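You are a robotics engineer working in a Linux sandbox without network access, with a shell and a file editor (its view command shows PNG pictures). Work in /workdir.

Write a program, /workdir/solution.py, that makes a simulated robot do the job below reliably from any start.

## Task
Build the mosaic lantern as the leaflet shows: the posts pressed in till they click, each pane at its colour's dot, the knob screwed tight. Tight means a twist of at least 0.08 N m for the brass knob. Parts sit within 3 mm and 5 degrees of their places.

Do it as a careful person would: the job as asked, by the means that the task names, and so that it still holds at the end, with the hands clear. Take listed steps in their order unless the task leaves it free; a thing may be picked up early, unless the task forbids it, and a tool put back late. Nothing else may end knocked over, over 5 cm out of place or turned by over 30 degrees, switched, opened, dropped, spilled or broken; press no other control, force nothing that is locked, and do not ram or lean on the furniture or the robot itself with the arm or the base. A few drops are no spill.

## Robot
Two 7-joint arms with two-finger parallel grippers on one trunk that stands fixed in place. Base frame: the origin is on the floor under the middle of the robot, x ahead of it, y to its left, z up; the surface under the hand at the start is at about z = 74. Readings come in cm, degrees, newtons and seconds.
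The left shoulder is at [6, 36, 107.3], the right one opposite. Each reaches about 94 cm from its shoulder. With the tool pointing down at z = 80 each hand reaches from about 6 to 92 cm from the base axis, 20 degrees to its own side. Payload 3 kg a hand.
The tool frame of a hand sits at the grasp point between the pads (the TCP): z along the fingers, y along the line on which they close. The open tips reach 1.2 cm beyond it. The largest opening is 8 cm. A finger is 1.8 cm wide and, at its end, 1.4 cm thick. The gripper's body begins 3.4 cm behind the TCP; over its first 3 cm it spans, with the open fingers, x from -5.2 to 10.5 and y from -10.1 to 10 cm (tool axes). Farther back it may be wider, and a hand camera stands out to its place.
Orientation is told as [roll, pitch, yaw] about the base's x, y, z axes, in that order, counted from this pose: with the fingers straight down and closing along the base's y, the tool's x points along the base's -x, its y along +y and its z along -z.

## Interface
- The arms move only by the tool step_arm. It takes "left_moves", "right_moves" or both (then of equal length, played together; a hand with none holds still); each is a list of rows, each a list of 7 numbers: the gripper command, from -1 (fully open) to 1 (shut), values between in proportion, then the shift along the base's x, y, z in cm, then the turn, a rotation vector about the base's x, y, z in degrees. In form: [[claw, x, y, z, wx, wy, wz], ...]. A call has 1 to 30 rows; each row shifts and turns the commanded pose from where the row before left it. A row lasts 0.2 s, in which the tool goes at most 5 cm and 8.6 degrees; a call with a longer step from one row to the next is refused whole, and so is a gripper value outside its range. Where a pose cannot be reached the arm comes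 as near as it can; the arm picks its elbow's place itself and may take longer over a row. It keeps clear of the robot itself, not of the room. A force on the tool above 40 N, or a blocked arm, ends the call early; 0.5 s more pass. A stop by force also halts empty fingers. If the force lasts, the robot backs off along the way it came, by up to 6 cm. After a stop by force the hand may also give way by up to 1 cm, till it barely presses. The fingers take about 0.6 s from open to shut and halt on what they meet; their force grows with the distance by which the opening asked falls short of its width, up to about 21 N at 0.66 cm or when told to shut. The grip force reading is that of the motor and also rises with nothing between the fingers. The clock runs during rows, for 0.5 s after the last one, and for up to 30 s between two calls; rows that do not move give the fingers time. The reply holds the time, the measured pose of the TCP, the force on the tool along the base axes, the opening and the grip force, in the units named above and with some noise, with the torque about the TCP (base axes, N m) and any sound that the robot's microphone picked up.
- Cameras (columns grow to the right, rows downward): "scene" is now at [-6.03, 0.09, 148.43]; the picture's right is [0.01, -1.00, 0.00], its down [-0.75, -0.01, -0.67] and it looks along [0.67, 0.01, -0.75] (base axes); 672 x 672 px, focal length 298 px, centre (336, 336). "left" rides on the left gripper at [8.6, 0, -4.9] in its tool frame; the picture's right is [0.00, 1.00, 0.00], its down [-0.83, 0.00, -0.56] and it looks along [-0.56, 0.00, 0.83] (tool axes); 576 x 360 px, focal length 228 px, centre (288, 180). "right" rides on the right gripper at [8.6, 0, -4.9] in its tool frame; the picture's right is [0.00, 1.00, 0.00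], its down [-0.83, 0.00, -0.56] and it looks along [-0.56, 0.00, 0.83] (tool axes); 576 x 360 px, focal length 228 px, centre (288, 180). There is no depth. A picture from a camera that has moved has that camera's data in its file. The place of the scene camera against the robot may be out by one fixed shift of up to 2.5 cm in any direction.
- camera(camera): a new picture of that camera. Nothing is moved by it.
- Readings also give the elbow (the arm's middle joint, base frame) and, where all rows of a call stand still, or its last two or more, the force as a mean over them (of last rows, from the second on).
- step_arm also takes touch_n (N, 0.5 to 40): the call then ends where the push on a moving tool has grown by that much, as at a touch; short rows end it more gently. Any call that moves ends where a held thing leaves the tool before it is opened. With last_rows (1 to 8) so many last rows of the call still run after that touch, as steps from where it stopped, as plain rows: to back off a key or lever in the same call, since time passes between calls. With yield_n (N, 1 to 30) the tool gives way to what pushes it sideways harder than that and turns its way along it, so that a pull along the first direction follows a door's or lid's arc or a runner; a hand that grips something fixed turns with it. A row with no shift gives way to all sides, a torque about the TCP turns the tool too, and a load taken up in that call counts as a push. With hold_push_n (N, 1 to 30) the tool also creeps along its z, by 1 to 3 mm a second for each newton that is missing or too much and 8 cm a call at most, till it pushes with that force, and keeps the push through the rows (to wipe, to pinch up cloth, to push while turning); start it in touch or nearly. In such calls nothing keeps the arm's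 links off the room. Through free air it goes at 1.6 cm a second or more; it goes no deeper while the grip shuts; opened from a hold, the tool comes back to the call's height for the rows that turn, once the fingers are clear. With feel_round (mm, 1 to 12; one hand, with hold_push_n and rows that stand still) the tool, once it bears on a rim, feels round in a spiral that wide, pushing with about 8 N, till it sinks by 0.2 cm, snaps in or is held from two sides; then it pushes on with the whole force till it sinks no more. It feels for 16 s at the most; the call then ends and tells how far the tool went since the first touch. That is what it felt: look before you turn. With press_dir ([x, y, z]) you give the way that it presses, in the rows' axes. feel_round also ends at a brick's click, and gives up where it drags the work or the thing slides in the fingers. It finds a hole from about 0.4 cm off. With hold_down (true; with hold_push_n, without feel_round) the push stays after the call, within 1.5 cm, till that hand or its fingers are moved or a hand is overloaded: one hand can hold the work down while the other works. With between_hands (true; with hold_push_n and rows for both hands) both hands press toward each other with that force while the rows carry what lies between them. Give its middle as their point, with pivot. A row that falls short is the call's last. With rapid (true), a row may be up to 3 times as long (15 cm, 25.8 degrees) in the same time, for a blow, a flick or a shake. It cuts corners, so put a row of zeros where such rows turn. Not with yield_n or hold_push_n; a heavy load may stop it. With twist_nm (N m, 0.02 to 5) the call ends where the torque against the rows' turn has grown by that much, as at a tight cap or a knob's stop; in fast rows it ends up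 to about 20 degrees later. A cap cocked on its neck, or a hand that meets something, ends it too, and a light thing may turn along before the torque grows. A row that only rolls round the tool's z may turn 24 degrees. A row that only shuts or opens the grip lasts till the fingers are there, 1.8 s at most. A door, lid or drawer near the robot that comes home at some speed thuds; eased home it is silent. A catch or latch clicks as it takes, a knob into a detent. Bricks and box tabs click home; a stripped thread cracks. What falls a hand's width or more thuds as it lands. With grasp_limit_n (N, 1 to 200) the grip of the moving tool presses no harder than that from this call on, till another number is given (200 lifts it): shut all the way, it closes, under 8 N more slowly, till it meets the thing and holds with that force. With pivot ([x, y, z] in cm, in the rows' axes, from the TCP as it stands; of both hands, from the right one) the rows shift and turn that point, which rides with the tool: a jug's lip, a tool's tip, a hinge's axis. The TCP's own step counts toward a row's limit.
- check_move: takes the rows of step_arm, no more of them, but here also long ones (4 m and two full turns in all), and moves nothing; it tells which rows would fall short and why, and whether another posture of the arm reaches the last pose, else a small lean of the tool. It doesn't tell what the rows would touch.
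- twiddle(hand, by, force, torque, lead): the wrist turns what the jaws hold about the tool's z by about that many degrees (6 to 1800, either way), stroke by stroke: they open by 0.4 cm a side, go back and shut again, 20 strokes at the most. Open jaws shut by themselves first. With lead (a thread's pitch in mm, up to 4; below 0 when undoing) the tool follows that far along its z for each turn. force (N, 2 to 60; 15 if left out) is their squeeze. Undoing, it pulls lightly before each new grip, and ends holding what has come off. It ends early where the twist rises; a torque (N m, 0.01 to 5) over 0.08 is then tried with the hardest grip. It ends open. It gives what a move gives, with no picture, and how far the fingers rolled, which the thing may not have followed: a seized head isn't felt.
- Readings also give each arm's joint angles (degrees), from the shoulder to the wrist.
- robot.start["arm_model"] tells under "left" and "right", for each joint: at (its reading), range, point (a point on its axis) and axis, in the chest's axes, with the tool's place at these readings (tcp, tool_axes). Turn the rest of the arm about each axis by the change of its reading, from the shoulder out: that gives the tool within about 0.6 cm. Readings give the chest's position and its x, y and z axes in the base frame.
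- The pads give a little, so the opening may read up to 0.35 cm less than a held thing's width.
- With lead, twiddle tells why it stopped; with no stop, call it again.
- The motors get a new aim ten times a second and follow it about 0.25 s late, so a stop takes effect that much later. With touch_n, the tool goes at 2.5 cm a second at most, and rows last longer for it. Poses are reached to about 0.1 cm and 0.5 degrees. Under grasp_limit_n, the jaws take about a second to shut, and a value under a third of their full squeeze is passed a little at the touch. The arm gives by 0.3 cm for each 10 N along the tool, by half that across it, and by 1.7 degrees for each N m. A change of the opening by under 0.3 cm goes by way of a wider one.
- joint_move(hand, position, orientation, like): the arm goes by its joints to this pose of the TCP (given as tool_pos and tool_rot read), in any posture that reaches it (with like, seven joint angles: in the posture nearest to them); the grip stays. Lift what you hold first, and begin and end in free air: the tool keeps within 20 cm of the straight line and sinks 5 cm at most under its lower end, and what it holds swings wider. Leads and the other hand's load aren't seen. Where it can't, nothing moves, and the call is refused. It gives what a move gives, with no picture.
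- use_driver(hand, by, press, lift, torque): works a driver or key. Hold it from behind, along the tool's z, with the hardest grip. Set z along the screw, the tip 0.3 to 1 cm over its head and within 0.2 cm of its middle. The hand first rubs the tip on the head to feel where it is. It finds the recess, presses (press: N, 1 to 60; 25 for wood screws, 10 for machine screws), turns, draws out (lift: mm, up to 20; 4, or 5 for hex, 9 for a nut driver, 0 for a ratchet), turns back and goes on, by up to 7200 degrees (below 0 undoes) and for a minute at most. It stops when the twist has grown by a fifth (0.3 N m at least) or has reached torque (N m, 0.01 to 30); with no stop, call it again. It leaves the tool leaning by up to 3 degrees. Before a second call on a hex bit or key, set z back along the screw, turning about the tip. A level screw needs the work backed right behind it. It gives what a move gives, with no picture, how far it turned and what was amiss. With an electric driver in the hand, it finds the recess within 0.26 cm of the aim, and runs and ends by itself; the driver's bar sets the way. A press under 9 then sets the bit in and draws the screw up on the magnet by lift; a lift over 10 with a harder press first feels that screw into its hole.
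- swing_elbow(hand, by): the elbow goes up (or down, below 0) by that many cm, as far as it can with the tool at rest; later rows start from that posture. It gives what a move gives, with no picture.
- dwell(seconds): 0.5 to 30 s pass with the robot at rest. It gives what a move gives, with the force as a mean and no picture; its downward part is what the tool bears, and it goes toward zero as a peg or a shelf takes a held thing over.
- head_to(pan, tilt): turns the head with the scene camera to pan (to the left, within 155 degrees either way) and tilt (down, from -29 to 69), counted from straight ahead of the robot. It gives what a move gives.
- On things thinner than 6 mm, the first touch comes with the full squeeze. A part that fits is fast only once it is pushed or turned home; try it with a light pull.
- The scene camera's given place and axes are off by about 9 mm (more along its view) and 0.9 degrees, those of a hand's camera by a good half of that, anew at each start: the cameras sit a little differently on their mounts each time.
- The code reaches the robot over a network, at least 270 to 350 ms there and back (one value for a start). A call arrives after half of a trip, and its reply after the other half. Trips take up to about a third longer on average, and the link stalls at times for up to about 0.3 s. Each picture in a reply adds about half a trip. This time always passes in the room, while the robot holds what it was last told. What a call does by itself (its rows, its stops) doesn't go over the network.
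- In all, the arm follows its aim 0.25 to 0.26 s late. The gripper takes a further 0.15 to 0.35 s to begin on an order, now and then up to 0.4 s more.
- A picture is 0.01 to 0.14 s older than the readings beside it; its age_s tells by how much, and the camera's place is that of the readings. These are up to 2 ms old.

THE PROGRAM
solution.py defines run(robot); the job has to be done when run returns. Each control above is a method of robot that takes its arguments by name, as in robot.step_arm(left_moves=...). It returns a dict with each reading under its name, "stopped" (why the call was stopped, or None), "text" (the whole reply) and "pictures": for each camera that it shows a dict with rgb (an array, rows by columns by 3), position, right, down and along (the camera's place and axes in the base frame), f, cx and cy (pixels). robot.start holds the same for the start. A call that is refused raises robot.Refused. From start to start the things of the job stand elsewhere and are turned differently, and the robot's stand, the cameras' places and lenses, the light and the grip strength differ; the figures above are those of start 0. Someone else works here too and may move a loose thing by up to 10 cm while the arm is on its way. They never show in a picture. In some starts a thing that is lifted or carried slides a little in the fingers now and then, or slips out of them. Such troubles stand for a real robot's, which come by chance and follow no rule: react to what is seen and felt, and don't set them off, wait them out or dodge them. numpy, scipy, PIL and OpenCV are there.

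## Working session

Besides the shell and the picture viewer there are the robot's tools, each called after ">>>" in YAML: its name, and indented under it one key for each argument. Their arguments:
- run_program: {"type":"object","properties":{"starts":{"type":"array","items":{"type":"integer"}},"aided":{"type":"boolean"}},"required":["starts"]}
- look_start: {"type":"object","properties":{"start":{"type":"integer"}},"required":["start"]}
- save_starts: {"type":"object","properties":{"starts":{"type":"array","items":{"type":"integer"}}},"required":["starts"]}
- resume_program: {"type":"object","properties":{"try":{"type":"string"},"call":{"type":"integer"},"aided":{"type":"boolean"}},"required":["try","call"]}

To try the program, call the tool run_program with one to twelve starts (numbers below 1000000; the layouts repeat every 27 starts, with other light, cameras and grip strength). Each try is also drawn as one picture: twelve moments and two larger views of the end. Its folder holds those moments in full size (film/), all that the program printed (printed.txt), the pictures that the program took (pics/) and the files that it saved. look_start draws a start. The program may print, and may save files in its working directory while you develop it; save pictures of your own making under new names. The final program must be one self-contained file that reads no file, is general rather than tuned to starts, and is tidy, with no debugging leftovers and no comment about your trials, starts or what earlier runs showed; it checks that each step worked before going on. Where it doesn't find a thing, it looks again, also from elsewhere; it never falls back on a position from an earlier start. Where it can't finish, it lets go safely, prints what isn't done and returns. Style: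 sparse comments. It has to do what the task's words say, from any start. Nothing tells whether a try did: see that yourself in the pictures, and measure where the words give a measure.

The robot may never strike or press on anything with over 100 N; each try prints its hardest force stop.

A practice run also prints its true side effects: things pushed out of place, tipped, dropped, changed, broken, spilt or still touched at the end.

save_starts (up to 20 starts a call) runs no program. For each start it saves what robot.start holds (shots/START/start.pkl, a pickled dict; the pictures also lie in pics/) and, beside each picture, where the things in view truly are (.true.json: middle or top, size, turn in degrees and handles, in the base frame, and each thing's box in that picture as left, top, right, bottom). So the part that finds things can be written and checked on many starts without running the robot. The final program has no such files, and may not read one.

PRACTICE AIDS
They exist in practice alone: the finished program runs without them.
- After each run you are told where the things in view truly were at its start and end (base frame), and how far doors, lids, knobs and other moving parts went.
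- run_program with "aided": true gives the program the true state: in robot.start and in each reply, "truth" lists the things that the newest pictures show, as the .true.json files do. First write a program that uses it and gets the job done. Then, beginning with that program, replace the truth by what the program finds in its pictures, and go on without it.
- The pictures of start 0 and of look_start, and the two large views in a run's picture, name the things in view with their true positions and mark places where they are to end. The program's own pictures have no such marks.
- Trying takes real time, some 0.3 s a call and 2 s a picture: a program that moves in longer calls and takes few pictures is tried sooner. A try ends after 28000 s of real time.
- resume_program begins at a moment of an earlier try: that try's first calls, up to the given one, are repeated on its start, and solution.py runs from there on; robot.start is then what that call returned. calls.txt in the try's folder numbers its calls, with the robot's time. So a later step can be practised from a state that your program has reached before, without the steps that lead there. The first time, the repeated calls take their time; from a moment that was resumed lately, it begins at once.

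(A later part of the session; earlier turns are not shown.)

```bash
cd /workdir && ls && cat build.sh && wc -l src/*.py
```

```text
__pycache__
build.sh
dev
lay.py
pics
runs
shots
solution.py
src
start0
#!/bin/bash
# usage: build.sh [final|debug]
cd /workdir
cat src/a_geom.py src/b_*.py src/c_arm.py src/d_*.py > solution.py
[ "$1" != final ] && cat src/z_debug.py >> solution.py
[ -n "$2" ] && cat "$2" >> solution.py
python -m py_compile solution.py && wc -l solution.py
  193 src/a_geom.py
  211 src/b_vision.py
  148 src/b_wshape.py
  138 src/c_arm.py
  140 src/d_1scene.py
  431 src/d_2job.py
   63 src/z_debug.py
 1324 total
```

```bash
cd /workdir && cat src/a_geom.py src/b_vision.py
```

```text
"""Builds the mosaic lantern: candle, six posts, six panes, roof, knob. Units: cm, degrees, newtons."""
import copy
import itertools

import cv2
import numpy as np
from scipy.optimize import least_squares
from scipy.spatial import ConvexHull
from scipy.spatial.transform import Rotation

TABLE = 74.0
RIM = 1.8  # height of the base and of both holders
TRAVEL = TABLE + 23.5  # a carried part clears everything with the TCP at this height
PANE_ORDER = ("yellow", "green", "purple")
UP = np.array([0.0, 0.0, 1.0])
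FINGERS_DOWN = np.diag([-1.0, 1.0, -1.0, 1.0])


class Trouble(Exception):
    """A step could not be finished."""


class Dropped(Trouble):
    """A part has slipped out of the fingers."""


# ---------------------------------------------------------------- geometry (poses are 4x4 matrices)

def shift(x=0.0, y=0.0, z=0.0):
    pose = np.eye(4)
    pose[:3, 3] = x, y, z
    return pose


def turn(x=0.0, y=0.0, z=0.0):
    pose = np.eye(4)
    pose[:3, :3] = cv2.Rodrigues(np.radians([x, y, z]))[0]
    return pose


def inverse(pose):
    return np.linalg.inv(pose)


def apply(pose, points):
    return np.asarray(points, float) @ pose[:3, :3].T + pose[:3, 3]


def motions(steps):
    """One pose for each row of three shifts and three turns."""
    poses = np.tile(np.eye(4), (len(steps), 1, 1))
    poses[:, :3, :3] = Rotation.from_rotvec(steps[:, 3:], degrees=True).as_matrix()
    poses[:, :3, 3] = steps[:, :3]
    return poses


def turn_between(start, end):
    return Rotation.from_matrix(end[:3, :3] @ start[:3, :3].T).as_rotvec(degrees=True)


def heading(vector):
    return np.degrees(np.arctan2(vector[1], vector[0]))


def direction(yaw):
    return np.array([np.cos(np.radians(yaw)), np.sin(np.radians(yaw)), 0.0])


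def spot(pose):
    return pose[:3, 3].copy()


def gap(a, b):
    return float(np.hypot(a[0] - b[0], a[1] - b[1]))


def unit(vector):
    return vector / max(np.linalg.norm(vector), 1e-9)


def tool_at(position, yaw, tilt=0.0):
    """The tool pointing down, leaning by tilt toward the side its camera looks to."""
    return shift(*position) @ turn(z=yaw) @ turn(y=-tilt) @ FINGERS_DOWN


def at_height(pose, z):
    return shift(z=z - pose[2, 3]) @ pose


def rings(*profile, sides=24):
    angles = np.radians(30 + np.arange(sides) * 360 / sides)
    return np.array([[r * np.cos(a), r * np.sin(a), z] for r, z in profile for a in angles])


def box_corners(box):
    return np.array(list(itertools.product(*np.transpose(box))), float)


def block(x, y, height):
    return box_corners([(-x, -y, 0), (x, y, height)])


def faces(piece):
    return np.unique(ConvexHull(piece).equations.round(4), axis=0)


def skin(pieces, spacing=0.6):
    """Points spread over the surface of convex pieces."""
    points = []
    for piece in pieces:
        for corners in piece[ConvexHull(piece).simplices]:
            n = int(np.ptp(corners, axis=0).max() / spacing) + 2
            weights = np.array([(i, j, n - i - j) for i in range(n + 1) for j in range(n + 1 - i)]) / n
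            points.append(weights @ corners)
    points = np.concatenate(points)
    return points[np.unique(np.round(points / spacing), axis=0, return_index=True)[1]]


# ---------------------------------------------------------------- the kit

# Convex pieces of each part, standing on its origin.
SHAPES = {
    "base": [rings((7.8, 0), (7.8, 0.8), (7.5, RIM), sides=6)],
    "candle": [rings((1.8, 0), (1.9, 0.1), (1.9, 4.9), (1.85, 5.0)), rings((0.1, 5.0), (0.35, 5.6), (0.05, 6.6), sides=6)],
    "post": [rings((0.47, 1.1), (0.55, 1.2), (0.55, 10.15), (0.42, 10.3)), rings((0.22, 0), (0.3, 0.1), (0.3, 1.1))],
    "pane": [block(2.17, 0.2, 10.0)],
    "roof": [rings((7.4, 0), (7.9, 1.0), (7.9, 1.2), (2.4, 3.6), sides=6), rings((1.92, 3.6), (1.92, 5.5))],
    "knob": [rings((0.8, 0.55), (1.22, 1.1), (1.25, 1.9), (0.8, 2.5), (0.05, 2.7)), rings((0.82, 0), (0.8, 0.55))],
    "holder": [block(6.8, 4.2, RIM)],
    "rack": [block(3.3, 10.8, RIM)],
}
SKINS = {kind: skin(pieces) for kind, pieces in SHAPES.items()}
FACES = {kind: [faces(piece) for piece in pieces] for kind, pieces in SHAPES.items()}
STUFFS = {"base": "iron", "roof": "iron", "post": "yellow", "knob": "yellow", "candle": "wax", "pane": "glass",
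          "holder": "wood", "rack": "wood"}

# Height of the grasp on the part, width between the pads there, opening for the approach.
GRASPS = {
    "candle": (3.5, 3.72, 6.0),
    "post": (8.0, 1.04, 2.4),
    "pane": (8.4, 0.37, 1.7),
    "roof": (4.9, 3.8, 6.0),
    "knob": (1.6, 2.4, 4.5),
}
SPINS = {"pane": (0, 180), "roof": range(0, 360, 60)}
ANY_SPIN = range(0, 360, 15)

# Places in the base's frame, whose x axis runs through a dot.
DOTS = np.array([6.045 * direction(60 * k) + (RIM + 0.01) * UP for k in range(6)])
DOT_RADIUS = 0.38
RECESS = shift(z=0.6)
HOLES = [turn(z=30 + 60 * k) @ shift(6.0, 0, 0.7) for k in range(6)]
SLOTS = [turn(z=60 * k) @ shift(5.2, 0, 0.6) @ turn(z=90) for k in range(6)]
EAVES = shift(z=10.15)

# Places of the knob in the roof's frame: where it first bears, and screwed down.
STUD, CAP = shift(z=6.25), shift(z=5.7)

# Places in the holders' frames.
HOLDER_HOLES = [shift(x, y, 0.7) for x in (-5, 0, 5) for y in (-2.5, 2.5)]
RACK_SLOTS = [shift(0, 3.6 * k - 9, 0.4) for k in range(6)]


class Part:
    def __init__(self, kind, pose=None, colour=None):
        self.kind, self.pose, self.colour = kind, pose, colour
        self.carrier = None  # the holder or the base, while it sits in one

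    def __str__(self):
        return f"{self.colour} {self.kind}" if self.colour else self.kind

    @property
    def stuff(self):
        return self.colour or STUFFS[self.kind]

    def at(self, pose):
        return Part(self.kind, pose, self.colour)

    @property
    def position(self):
        return spot(self.pose)

    @property
    def middle(self):
        return apply(self.pose, UP * SHAPES[self.kind][0][:, 2].max() / 2)

    @property
    def upright(self):
        return self.pose[2, 2] > 0.9

    def surface(self):
        return apply(self.pose, SKINS[self.kind])


# ---------------------------------------------------------------- pictures

CAMERA_PLACE = np.array([8.6, 0.0, -4.9])
WORK_AREA = ((48.0, 92.0), (-48.0, 50.0))
TINTS = {"yellow": (0.5, 0.5, -1.0), "green": (-1.0, 1.0, 0.0), "purple": (0.0, -1.0, 1.0)}


def ramp(values, start, end):
    return np.clip((values - start) / (end - start), 0, 1)


def sample(image, pixels):
    flat = np.nan_to_num(pixels.reshape(-1, 2)).clip(-1e4, 1e4).astype(np.float32)
    padded = np.resize(flat, (len(flat) // 1024 + 1, min(1024, len(flat) + 1), 2))
    values = cv2.remap(image, padded, None, cv2.INTER_LINEAR).reshape(-1, *image.shape[2:])
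    return values[:len(flat)].reshape(pixels.shape[:-1] + image.shape[2:])


def level_grid(xs, ys, z):
    return np.stack(np.broadcast_arrays(xs[:, None], ys[None, :], z), axis=-1)


def sort_colours(rgb):
    red, green, blue = np.log(rgb + 0.05).transpose(2, 0, 1)
    reddish, warm, light = red - green, green - blue, rgb[..., 1]
    faint = cv2.medianBlur(warm, 5)
    maps = {
        "yellow": ramp(warm, 0.3, 0.8) * ramp(reddish, -0.15, 0.05),
        "green": ramp(reddish, -0.12, -0.32) * ramp(warm, -0.1, 0.08),
        "purple": ramp(warm, -0.18, -0.5) * ramp(reddish, -0.1, 0.1),
        "wood": ramp(np.minimum(reddish, warm), 0.08, 0.2) * ramp(warm, 0.75, 0.5),
        "wax": ramp(faint, 0.02, 0.05) * ramp(faint, 0.22, 0.14) * ramp(reddish, -0.08, -0.02) * ramp(light, 0.35, 0.55),
        "iron": np.maximum(ramp(light, 0.75, 0.45), ramp(faint, -0.015, -0.05) * ramp(light, 1.1, 0.8))
        * ramp(np.hypot(reddish, warm), 0.35, 0.2),
    }
    return dict(maps, glass=np.maximum.reduce([maps[colour] for colour in TINTS]))


def pierced(planes, pose, eye, points, reach):
    """Which rays from the eye meet a convex piece within reach times the way to their point."""
    eye, points = apply(inverse(pose), eye), apply(inverse(pose), points)
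    slopes = (points - eye) @ planes[:, :3].T
    crossings = (0.05 - planes[:, :3] @ eye - planes[:, 3]) / np.where(np.abs(slopes) < 1e-9, 1e-9, slopes)
    first = np.where(slopes < 0, crossings, 0).max(axis=1)
    return first < np.where(slopes >= 0, crossings, reach).min(axis=1).clip(None, reach)


class Lens:
    """What is learnt about one camera: how it sits on its mount and how it shows the grey mat."""

    def __init__(self):
        self.offset = np.eye(4)
        self.grey = None


class View:
    def __init__(self, picture, arm):
        self.lens, self.tool, self.opening = arm.lens, arm.pose.copy(), arm.width
        self.mount = shift(*apply(arm.pose, CAMERA_PLACE))
        axes = np.transpose([picture["right"], picture["down"], picture["along"]])
        self.mount[:3, :3] = Rotation.from_matrix(axes).as_matrix()
        self.focal, self.centre = picture["f"], np.array([picture["cx"], picture["cy"]]) - 0.5
        self.rgb = cv2.GaussianBlur(picture["rgb"].astype(np.float32), (0, 0), 0.6)
        self.size = np.array(self.rgb.shape[1::-1])
        if self.lens.grey is None:
            self.lens.grey = self.mat_colour()
        self.rgb /= self.lens.grey
        self.maps = {}
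        self.shade = 1.2 if arm.load and arm.load.kind != "knob" else -np.inf  # a load shows well only past the fingertips
        self.fingers = [faces(box_corners(box)) for box in hand_boxes(arm.width)[:4]]

    def mat_colour(self):
        colours = sample(self.rgb, self.project(level_grid(np.arange(54.0, 86), np.arange(-22.0, 22), TABLE)))
        colours = colours[np.ptp(colours, axis=-1) < 0.2 * colours.max(axis=-1)]
        return np.median(colours[colours.mean(axis=1) > 0.7 * np.percentile(colours, 80)], axis=0)

    @property
    def camera(self):
        return self.mount @ self.lens.offset

    def project(self, points):
        camera = self.camera
        local = (points - camera[:3, 3]) @ camera[:3, :3]
        return local[..., :2] / np.maximum(local[..., 2:], 0.5) * self.focal + self.centre

    def shows(self, pixels, border=2):
        return ((pixels > border) & (pixels < self.size - 1 - border)).all(axis=-1)

    def sees(self, points, parts, owner=None, piece=None):
        """Which points (of a piece of the owner) are neither hidden nor seen against the owner's stuff."""
        eye, free = spot(self.camera), self.shows(self.project(points), 4)
        for planes in self.fingers:
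            free &= ~pierced(planes, self.tool, eye, points, 1)
        for part in parts:
            for k, planes in enumerate(FACES[part.kind]):
                if part is not owner or k != piece:
                    free &= ~pierced(planes, part.pose, eye, points, 9 if owner and part.stuff == owner.stuff else 0.99)
        return free

    def imagined(self, tool):
        """The geometry of a view from another pose of the same hand."""
        view = copy.copy(self)
        view.tool, view.mount = tool, tool @ inverse(self.tool) @ self.mount
        return view

    def tint(self, colour):
        return self.rgb @ np.float32(TINTS[colour])

    def likeness(self, stuff, blur):
        """How much each pixel looks like this stuff, from 0 to 1."""
        if not self.maps:
            self.maps = {(name, 0): image for name, image in sort_colours(self.rgb).items()}
        if (stuff, blur) not in self.maps:
            self.maps[stuff, blur] = cv2.GaussianBlur(self.maps[stuff, 0], (0, 0), blur)
        return self.maps[stuff, blur]

    def cover(self, parts):
        """A mask of what the fingers and these parts hide of the base's top."""
        pieces = [apply(part.pose, piece).clip((-np.inf, -np.inf, TABLE + RIM), None)
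                  for part in parts for piece in SHAPES[part.kind]]
        pieces += [apply(self.tool, box_corners(box)) for box in hand_boxes(self.opening)[:4]]
        mask = np.zeros(self.rgb.shape[:2], np.float32)
        for piece in pieces:
            if apply(inverse(self.camera), piece)[:, 2].min() > 0.5:
                cv2.fillConvexPoly(mask, cv2.convexHull(self.project(piece).round().astype(np.int32)), 1.0)
        return mask


# ---------------------------------------------------------------- the base, found by its six dots

def dot_maps(views, xs, ys):
    """For each colour, how much each place at the height of the dots looks like a dot."""
    step = xs[1] - xs[0]
    offsets = np.arange(-round(1 / step), round(1 / step) + 1) * step
    radius = np.hypot(offsets[:, None], offsets)
    disc, ring = radius < 0.28, np.abs(radius - 0.8) < 0.15
    grid = level_grid(xs, ys, TABLE + RIM)
    maps = {colour: np.zeros(grid.shape[:2], np.float32) for colour in TINTS}
    for view in views:
        flat = sample(view.rgb, view.project(grid))
        around = cv2.filter2D(np.ptp(flat, axis=2), -1, ring / ring.sum())
        for colour, weights in TINTS.items():
            inside = cv2.filter2D(flat @ np.float32(weights), -1, disc / disc.sum())
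            maps[colour] = np.maximum(maps[colour], ramp(inside - 1.3 * around, 0.02, 0.2))
    return maps


def search_base(views, area, colours=None, yaws=range(0, 60, 3)):
    """The pose at which the dots show best, and the colour of each dot."""
    step, margin = 0.15, 42
    xs, ys = (np.arange(low - margin * step, high + margin * step, step) for low, high in area)
    maps = {colour: cv2.GaussianBlur(m, (0, 0), 1.0) for colour, m in dot_maps(views, xs, ys).items()}
    patterns = [colours] if colours else [list(order) * 2 for order in itertools.permutations(TINTS)]
    best = (-1, None, None)
    for yaw, pattern in itertools.product(yaws, patterns):
        places = margin + np.round(apply(turn(z=yaw), DOTS)[:, :2] / step).astype(int)
        votes = sum(maps[colour][i:i + len(xs) - 2 * margin, j:j + len(ys) - 2 * margin]
                    for colour, (i, j) in zip(pattern, places))
        i, j = np.unravel_index(votes.argmax(), votes.shape)
        if votes[i, j] > best[0]:
            best = (votes[i, j], shift(xs[margin + i], ys[margin + j], TABLE) @ turn(z=yaw), pattern)
    return best[1:]


def sight_dots(view, pose, colours, others=()):
    """(number, pixel) of each dot that shows whole and round near where the pose has it."""
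    offsets = np.arange(-15, 16) * 0.05
    grid = level_grid(offsets, offsets, 0.0)
    radius = np.linalg.norm(grid, axis=-1)
    hidden, found = view.cover(others), []
    for k, centre in enumerate(apply(pose, DOTS)):
        tint = view.tint(colours[k])
        for _ in range(5):
            pixels = view.project(centre + grid)
            patch = sample(tint, pixels) * (1 - sample(hidden, pixels))
            peak = max(np.percentile(patch[radius < 0.4], 85), 1e-3)
            weights = ramp(patch / peak, 0.35, 0.75) * (radius < 0.58)
            centre = centre + np.tensordot(weights, grid) / max(weights.sum(), 1e-6)
        near = pixels[radius < 0.42]
        fill = weights.sum() * 0.05 ** 2 / (np.pi * DOT_RADIUS ** 2)
        alone = np.percentile(patch[np.abs(radius - 0.65) < 0.06], 75) < 0.4 * peak
        if peak > 0.08 and 0.7 < fill < 1.35 and alone and view.shows(near).all() and not sample(hidden, near).any():
            found.append((k, view.project(centre)))
    return found


def dot_errors(sightings, pose):
    dots = apply(pose, DOTS)
    return np.concatenate([view.project(dots[k]) - pixel for view, seen in sightings for k, pixel in seen])


def slid(pose, by):
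    return shift(by[0], by[1]) @ pose @ turn(z=by[2])


def fit_base(sightings, pose):
    """The pose that explains the sighted dots, and the typical error left in pixels."""
    result = least_squares(lambda by: dot_errors(sightings, slid(pose, by)), np.zeros(3), loss="cauchy", f_scale=0.4)
    return slid(pose, result.x), np.percentile(np.abs(result.fun), 75)


def fit_lenses(lenses, sightings, pose):
    """Finds the cameras' true seats on their mounts from views of a base that stood still."""
    def errors(values):
        for lens, seat in zip(lenses, motions(values[3:].reshape(-1, 6))):
            lens.offset = seat
        return np.r_[values[3:] * 0.2, dot_errors(sightings, slid(pose, values))]

    result = least_squares(errors, np.zeros(3 + 6 * len(lenses)), loss="soft_l1", f_scale=0.25)
    return slid(pose, result.x), np.percentile(np.abs(errors(result.x)[6 * len(lenses):]), 85)
```

```bash
cd /workdir && cat src/b_wshape.py src/c_arm.py
```

```text
# ---------------------------------------------------------------- parts, found by their outlines

def contour(view, corners, count=100):
    """Points along the outline of a convex piece as the camera sees it, and their outward normals in the picture."""
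    pixels = view.project(corners)
    ring = cv2.convexHull(pixels.astype(np.float32), returnPoints=False)[:, 0]
    ring = np.r_[ring, ring[0]]
    sides = np.diff(pixels[ring], axis=0)
    lengths = np.linalg.norm(sides, axis=1) + 1e-6
    ends = np.r_[0, lengths.cumsum()]
    marks = np.arange(0.3, ends[-1], max(1.5, ends[-1] / count))
    side = np.searchsorted(ends, marks) - 1
    points = np.transpose([np.interp(marks, ends, axis) for axis in corners[ring].T])
    return points, (sides[:, ::-1] * (1, -1) / lengths[:, None])[side]


class Outline:
    """What one view should show of the edges of some parts, to be tried at nearby places."""

    def __init__(self, view, parts, others, count=100):
        """With None for the others, nothing is taken to be hidden."""
        self.view, self.strokes, self.length = view, [], 0
        for part in parts:
            for k, piece in enumerate(SHAPES[part.kind][:2 if part.kind == "knob" else 1]):
                corners = apply(part.pose, piece)
                if apply(inverse(view.camera), corners)[:, 2].min() < 0.5:
                    continue
                points, normals = contour(view, corners, count)
                lit = apply(inverse(view.tool), points)[:, 2] > view.shade
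                points, normals = points[lit], normals[lit]
                self.length += len(points)
                if others is not None:
                    free = view.sees(points, (*parts, *others), part, k)
                    points, normals = points[free], normals[free]
                if len(points):
                    self.strokes.append((part.stuff, points, normals))

    def places(self, points, moves):
        return self.view.project(points @ moves[:, :3, :3].transpose(0, 2, 1) + moves[:, None, :3, 3])

    def contrast(self, moves, blur):
        """For each move and each point, how much more the inside is like the part than the outside."""
        view, columns = self.view, [np.zeros((len(moves), 0))]
        for stuff, points, normals in self.strokes:
            pixels, across = self.places(points, moves), (blur + 1.3) * normals
            image = view.likeness(stuff, blur)
            step = sample(image, pixels - across) - sample(image, pixels + across)
            columns.append(np.where(view.shows(pixels), step, np.nan))
        return np.hstack(columns)

    def sharpness(self, moves):
        columns = [np.zeros((len(moves), 0))]
        for _, points, normals in self.strokes:
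            pixels = self.places(points, moves)
            step = sample(self.view.rgb, pixels - 0.8 * normals) - sample(self.view.rgb, pixels + 0.8 * normals)
            columns.append(np.linalg.norm(step, axis=-1).clip(0, 0.7))
        return np.hstack(columns)

    def travel(self, moves):
        """How many pixels each move shifts each point across the outline."""
        columns = [((self.places(points, moves) - self.view.project(points)) * normals).sum(axis=-1)
                   for _, points, normals in self.strokes]
        return np.abs(np.hstack([np.zeros((len(moves), 0))] + columns))


def moved(parts, move):
    return [part.at(move @ part.pose) for part in parts]


def share(steps):
    return np.nansum(steps, axis=1) / np.maximum(np.isfinite(steps).sum(axis=1), 0.45 * steps.shape[1] + 1)


def match(views, parts, others):
    """How well the views bear these parts out, from 0 to about 1."""
    outlines = [Outline(view, parts, others) for view in views]
    steps = np.hstack([outline.contrast(np.eye(4)[None], 1) for outline in outlines])
    return np.nansum(steps) / max(np.isfinite(steps).sum(), 0.25 * max(outline.length for outline in outlines), 1)


def refine(views, parts, others, frame, spans):
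    """The move that lays the parts' outline best on the views; spans limit its shifts and turns in this frame."""
    spans, free, best = np.array(spans, float), np.flatnonzero(spans), np.zeros(6)
    ticks = np.linspace(-1, 1, {1: 41, 2: 15, 3: 9, 4: 5}.get(len(free), 3))
    grid = np.zeros((len(ticks) ** len(free), 6))
    grid[:, free] = list(itertools.product(ticks, repeat=len(free)))
    reach = spans.copy()
    for _ in range(12):
        def moves(steps):
            return frame @ motions(best + steps) @ inverse(motions(best[None])[0]) @ inverse(frame)

        here = moved(parts, frame @ motions(best[None])[0] @ inverse(frame))
        outlines = [Outline(view, here, others, 200 // len(parts) + 40) for view in views]
        travel = np.hstack([outline.travel(moves(np.diag(reach * (ticks[1] - ticks[0]))[free])) for outline in outlines])
        if travel.shape[1] < 8:
            break
        coarseness = travel.max(axis=1)
        blur = int(np.clip(coarseness.max() / 2 + 0.5, 1, 8))
        weights = (travel ** 2 / ((travel ** 2).sum(axis=1, keepdims=True) + 1e-9)).sum(axis=0)
        steps = (best + grid * reach).clip(-spans, spans) - best
        scores = np.nan_to_num(np.hstack([outline.contrast(moves(steps), blur) for outline in outlines]))
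        if coarseness.max() < 1.1:
            scores = ramp(scores, 0, 0.6) * np.hstack([outline.sharpness(moves(steps)) for outline in outlines])
        best = best + steps[(scores @ weights - 1e-3 * (grid ** 2).sum(axis=1)).argmax()]
        if coarseness.max() < 0.3:
            break
        reach[free] *= np.where(coarseness > 0.4 * coarseness.max(), max(0.3, 0.62 - 0.03 * len(ticks)), 1)
    return frame @ motions(best[None])[0] @ inverse(frame)


def search(views, parts, others, yaws):
    """Where in the work area these parts, given about the origin, show best: (match, move)."""
    offsets = level_grid(np.arange(-4, 4, 0.5), np.arange(-4, 4, 0.5), 0.0).reshape(-1, 3)
    moves = motions(np.c_[offsets, 0 * offsets])
    rivals = [part.surface()[::4, :2] for part in others if part.stuff == parts[0].stuff]
    room = 0.4 * np.ptp(SHAPES[parts[0].kind][0][:, :2], axis=0).min()
    found = []
    for centre in level_grid(*(np.arange(low + 4, high, 8) for low, high in WORK_AREA), TABLE).reshape(-1, 3):
        places = centre + offsets + parts[0].middle[2] * UP
        likely = np.max([sample(view.likeness(parts[0].stuff, 2), view.project(places)) for view in views], axis=0) > 0.2
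        for points in rivals:
            likely &= np.linalg.norm(places[:, None, :2] - points, axis=-1).min(axis=1) > room
        for yaw in yaws if likely.any() else ():
            pose = shift(*centre) @ turn(z=yaw)
            outlines = [Outline(view, moved(parts, pose), None, 16 + 32 // len(parts)) for view in views]
            scores = share(np.hstack([outline.contrast(moves[likely], 2) for outline in outlines]))
            found.append((scores.max(), moves[likely][scores.argmax()] @ pose))
    found.sort(key=lambda item: -item[0])
    tried, best = [], (0, None)
    for _, pose in found:
        if len(tried) < 4 and all(gap(spot(pose), place) > 2.5 for place in tried):
            tried.append(spot(pose))
            pose = refine(views, moved(parts, pose), others, pose, (0.8, 0.8, 0, 0, 0, 8 * (len(yaws) > 1))) @ pose
            best = max(best, (match(views, moved(parts, pose), others), pose), key=lambda item: item[0])
    return best


def pane_lean(view, pane):
    """How far an upright pane's model must tip to put its top face on the strip seen there, and how plain that is."""
    across = np.arange(-56, 57) * 0.025
    pixels = view.project(apply(pane.pose, level_grid(np.linspace(-1.5, 1.5, 21), across, 10.0)))
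    profile = np.log(np.median(sample(view.rgb, pixels), axis=0) + 0.1)
    edges = np.linalg.norm(profile[6:] - profile[:-6], axis=1)
    tinted = ramp(profile[11:-11] @ TINTS[pane.colour], 0.03, 0.25)
    scores = np.sqrt(edges[16:] * edges[:-16]) * tinted * view.shows(pixels).all()
    return -np.degrees(across[11 + scores.argmax()] / 10), scores.max()

# ---------------------------------------------------------------- the arms

def hand_boxes(opening):
    """Lower and upper corners of boxes round the hand, in the tool's frame; the fingertips come first."""
    pad = opening / 2
    return np.array([
        [(-0.95, pad, -0.9), (0.95, pad + 1.45, 1.2)],
        [(-0.95, -pad - 1.45, -0.9), (0.95, -pad, 1.2)],
        [(-1.1, pad + 0.3, -3.4), (1.1, pad + 2.1, -0.9)],
        [(-1.1, -pad - 2.1, -3.4), (1.1, -pad - 0.3, -0.9)],
        [(-2.2, -10.2, -12.0), (2.2, 10.2, -3.4)],
        [(-5.2, -1.8, -9.0), (-2.2, 1.8, -4.2)],
        [(2.2, -1.8, -10.0), (8.0, 1.8, -6.4)],
        [(7.7, -2.3, -8.5), (10.2, 2.3, -4.6)],
        [(10.2, -2.3, -8.5), (11.6, 2.3, -5.6)],
        [(-5.5, -9.5, -25.0), (5.5, 9.5, -11.0)],
    ])


def hand_clearance(tool, opening, obstacles):
    """The least room between the hand and the obstacle points or (fingers apart) the table."""
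    boxes = hand_boxes(opening)
    corners = np.concatenate([box_corners(box) for box in boxes[4:]])
    room = apply(tool, corners)[:, 2].min() - TABLE
    points = apply(inverse(tool), obstacles)
    points = points[(np.abs(points[:, :2]).max(axis=1) < 14) & (points[:, 2] < 4)][:, None]
    if len(points):
        outside = np.maximum(boxes[:, 0] - points, points - boxes[:, 1]).clip(0)
        room = min(room, np.sqrt((outside ** 2).sum(axis=2).min()))
    return room


class Arm:
    def __init__(self, robot, hand):
        self.robot, self.hand = robot, hand
        self.side = 1 if hand == "left" else -1
        self.shoulder = np.array([6.0, 36.0 * self.side, 107.3])
        self.home = tool_at([48, 42 * self.side, TABLE + 30], 0)
        self.lens = Lens()
        self.opening = 8.0
        self.load = None  # the part in the fingers
        self.hold = None  # its pose in the tool's frame
        self.view = None  # the latest picture
        self.read(robot.start)

    def read(self, reply):
        self.pose = shift(*reply[self.hand + "_tool_pos"])
        self.pose[:3, :3] = Rotation.from_euler("xyz", reply[self.hand + "_tool_rot"], degrees=True).as_matrix()
        self.pose = self.pose @ FINGERS_DOWN
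        self.width = reply[self.hand + "_width"]
        self.force = np.array(reply[self.hand + "_wrist_force"])
        self.text = reply["text"]
        self.stopped = reply["stopped"]
        if self.load:
            self.load.pose = self.pose @ self.hold

    def slack(self, tool):
        """How much farther the elbow could comfortably stretch at this pose."""
        axis = tool[:3, 2]
        reach = spot(tool) - 20.7 * axis - self.shoulder
        return 70.5 - np.linalg.norm(reach - 8.8 * unit(reach - axis * (reach @ axis)))

    def twist(self, tool):
        """The wrist's roll; the joint allows about -205 to 115."""
        roll = self.side * (heading(tool[:3, 1]) - 90 - heading(spot(tool) - self.shoulder))
        return (roll + 225) % 360 - 225

    def strain(self, tool):
        slack, twist = self.slack(tool), self.twist(tool)
        if slack < -0.3 or not -175 < twist < 100:
            return np.inf
        return 0.5 * max(0, 3 - slack) + ((twist + 10) / 110) ** 2

    def rows(self, start, end, pace):
        """A straight line along which the wrist rolls the way its joint allows."""
        yaws = [heading(spot(p) - self.shoulder) + self.side * self.twist(p) for p in (start, end)]
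        lean = turn_between(turn(z=-yaws[0]) @ start, turn(z=-yaws[1]) @ end)
        line, roll = spot(end) - spot(start), yaws[1] - yaws[0]
        n = int(max(np.linalg.norm(line) / pace, (abs(roll) + np.linalg.norm(lean)) / 8)) + 1
        steps = [turn(z=yaws[0] + roll * k / n) @ turn(*lean * k / n) @ turn(z=-yaws[0]) for k in range(n + 1)]
        return [[*line / n, *turn_between(a, b)] for a, b in zip(steps, steps[1:])]

    def play(self, rows, **guard):
        claw = float(np.clip(1 - self.opening / 4, -1, 1))
        for first in range(0, len(rows), 30):
            moves = [[claw, *map(float, row)] for row in rows[first:first + 30]]
            self.read(self.robot.step_arm(**{self.hand + "_moves": moves}, **guard))
            if self.load and ("left the tool" in (self.stopped or "") or self.width < GRASPS[self.load.kind][1] - 0.25):
                part, self.load = self.load, None
                raise Dropped(f"the {part} slipped out of the fingers", part)
            if self.stopped:
                return False
        return True

    def move(self, *goals, pace=4.0, rest=2, **guard):
        """Goes through the goals; False if something ended the move early."""
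        legs = zip((self.pose,) + goals, goals)
        return self.play([row for a, b in legs for row in self.rows(a, b, pace)] + [[0] * 6] * rest, **guard)

    def rise(self, by, **options):
        return self.move(shift(z=by) @ self.pose, **options)

    def travel(self, goal, **guard):
        """Up, across above everything on the table, and down."""
        height = max(TRAVEL, min(self.pose[2, 3], goal[2, 3]))
        over = [at_height(p, height) for p in (self.pose, goal) if p[2, 3] < height - 0.3]
        return self.move(*over, goal, pace=3.0 if self.load else 4.5, **guard)

    def settle(self, goal, point=(0, 0, 0), within=0.05, tries=6):
        """Corrects till a point of the tool's frame stands where the goal has it."""
        for _ in range(tries):
            error = apply(goal, point) - apply(self.pose, point)
            askew = np.linalg.norm(turn_between(self.pose, goal)) > 0.6
            if np.hypot(*error[:2]) < within and abs(error[2]) < 0.15 and not askew:
                break
            if not self.move(goal if askew else shift(*error * (0.8 if np.linalg.norm(error) < 0.25 else 1)) @ self.pose, rest=1):
                return False
        return True

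    def jaws(self, opening, **options):
        self.opening = opening
        self.play([[0] * 6], **options)

    def let_go(self, by=1.2):
        self.load = None
        self.jaws(self.width + by)

    def ease_off(self, opening, wide):
        """Lets a pane come to rest between barely parted fingers before they leave it."""
        self.load, self.opening = None, wide
        rows = [[1 - opening / 4] + [0] * 6] * 5 + [[1 - wide / 4] + [0] * 6] + [[1 - wide / 4, 0, 0, 1, 0, 0, 0]] * 3
        self.read(self.robot.step_arm(**{self.hand + "_moves": rows}))

    def look(self):
        self.view = View(self.robot.camera(camera=self.hand)["pictures"][self.hand], self)
        return self.view
```

```bash
cd /workdir && cat src/d_1scene.py
```

```text
# ---------------------------------------------------------------- what is where

# How far a close look may correct a loose part (shifts and turns in its own frame), and the match it must reach.
LEEWAY = {
    "base": ((1.0, 1.0, 0, 0, 0, 5), 0.35),
    "holder": ((1.5, 1.5, 0, 0, 0, 6), 0.35),
    "rack": ((1.2, 1.2, 0, 0, 0, 4), 0.3),
    "post": ((0.2, 0.2, 0, 0, 0, 0), 0.3),
    "pane": ((0.6, 0.5, 0, 5.5, 0, 0), 0.3),
    "candle": ((2.5, 2.5, 0, 0, 0, 0), 0.45),
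    "roof": ((2.0, 2.0, 0, 0, 0, 8), 0.5),
    "knob": ((2.0, 2.0, 0, 0, 0, 0), 0.3),
}
SEARCH_YAWS = {"holder": range(0, 180, 10), "rack": range(0, 180, 6), "roof": range(0, 60, 10)}


def levelled(pose):
    return shift(*spot(pose)) @ turn(z=heading(pose[:3, 0]))


def lean(pose):
    return np.degrees(np.arccos(np.clip(pose[2, 2], -1, 1)))


class Scene:
    def __init__(self):
        self.base, self.holder, self.rack = Part("base"), Part("holder"), Part("rack")
        self.candle, self.roof, self.knob = Part("candle"), Part("roof"), Part("knob")
        self.posts = [Part("post") for _ in HOLES]
        self.panes = [Part("pane") for _ in SLOTS]
        self.parts = [self.base, self.holder, self.rack, self.roof, self.candle, self.knob, *self.posts, *self.panes]
        self.colours = None  # of the dots

    def others(self, *left_out):
        return [part for part in self.parts if part.pose is not None and part not in left_out]

    def obstacles(self, *left_out):
        parts = [part.at(levelled(part.pose)) if part.upright else part for part in self.others(*left_out)]
        return np.concatenate([part.surface() for part in parts])

    def group(self, part):
        return [part] + [other for other in self.parts if other.carrier is part]

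    def move(self, part, move):
        for member in self.group(part):
            member.pose = move @ member.pose

    def put(self, part, pose):
        self.move(part, pose @ inverse(part.pose))

    def fitted(self, part):
        return part.carrier is self.base

    def search(self, part, views):
        """Looks for a standing part, with what it carries, all over the work area."""
        members = self.group(part)
        yaws = SEARCH_YAWS.get(part.kind, [0])
        if part.pose is None:
            group = [part.at(np.eye(4))]
            group += [Part("post", hole) for hole in HOLDER_HOLES if part is self.holder]
            group += [Part("pane", slot) for slot in RACK_SLOTS if part is self.rack]
        else:
            group = moved(members, inverse(levelled(part.pose)) if part.upright else inverse(part.pose))
            if part in (self.base, self.holder, self.rack):
                yaws = heading(part.pose[:3, 0]) + np.arange(-18, 19, 6)
        quality, pose = search(views, group, self.others(*members), yaws)
        if quality < LEEWAY[part.kind][1]:
            return False
        for member, model in zip(members + {"holder": self.posts, "rack": self.panes}.get(part.kind, []), group):
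            member.pose, member.carrier = pose @ model.pose, None if member is part else part
        return True

    def sort_panes(self, views):
        """Gives each pane in the rack its colour and its lean."""
        trials = []
        for pane in self.panes:
            trials.append({})
            for colour in PANE_ORDER:
                trial, others = Part("pane", pane.pose, colour), self.others(pane)
                trial.pose = refine(views, [trial], others, pane.pose, (0, 0, 0, 5, 0, 0)) @ pane.pose
                trials[-1][colour] = (match(views, [trial], others), trial.pose)
        order = max(itertools.permutations(PANE_ORDER * 2),
                    key=lambda colours: sum(trial[colour][0] for trial, colour in zip(trials, colours)))
        for pane, trial, colour in zip(self.panes, trials, order):
            pane.colour, pane.pose = colour, trial[colour][1]

    def see(self, part, views, spans=None):
        """Corrects a part's pose from close by; False if it is not there."""
        if part.carrier in (self.holder, self.rack) and not self.see(part.carrier, views):
            return False
        group, others = self.group(part), self.others(*self.group(part))
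        move = refine(views, group, others, part.pose @ shift(z=0.7), spans or LEEWAY[part.kind][0])
        if match(views, moved(group, move), others) < LEEWAY[part.kind][1]:
            return False
        self.move(part, move)
        return True

    def stands_still(self, part, view):
        """Whether the outline bears out a pose that was measured more finely before."""
        pose = part.pose
        still = self.see(part, [view]) and gap(spot(pose), part.position) < 0.3
        self.put(part, pose)
        return still

    def dots_near(self, view, radius):
        x, y, _ = self.base.position
        yaws = heading(self.base.pose[:3, 0]) + np.arange(-9, 10, 3)
        pose = search_base([view], ((x - radius, x + radius), (y - radius, y + radius)), self.colours, yaws)[0]
        return pose, sight_dots(view, pose, self.colours, self.others(self.base))

    def see_dots(self, view):
        """Measures the base by its dots; False if too few show."""
        pose, seen = self.base.pose, sight_dots(view, self.base.pose, self.colours, self.others(self.base))
        if len(seen) < 2:
            pose, seen = self.dots_near(view, 1.5)
        if len(seen) < 2:
            return False
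        pose, error = fit_base([(view, seen)], pose)
        if error < 0.6:
            self.put(self.base, pose)
        return error < 0.6

    def see_held(self, arm, view):
        """Measures how the load sits in the fingers, where it may have slid down."""
        part, frame, others = arm.load, levelled(view.tool), self.others(arm.load)
        if part.kind == "roof":
            move = refine([view], [part], others, frame, (0.5, 0.3, 1.2, 0, 0, 3))
        else:
            spare = SHAPES[part.kind][0][:, 2].max() - (view.tool[2, 3] - part.position[2]) + 1.2
            lowered = shift(z=0.4 - spare / 2)
            move = refine([view], moved([part], lowered), others, frame, (0, 0.25, spare / 2 + 0.1, 0, 0, 0)) @ lowered
            if abs(move[2, 3]) < 0.4:
                move = refine([view], [part], others, frame, (0 if part.kind == "post" else 0.3, 0.25, 0, 0, 0, 0))
        if match([view], moved([part], move), others) < 0.25:
            return False
        part.pose = move @ part.pose
        arm.hold = inverse(arm.pose) @ part.pose
        return True
```

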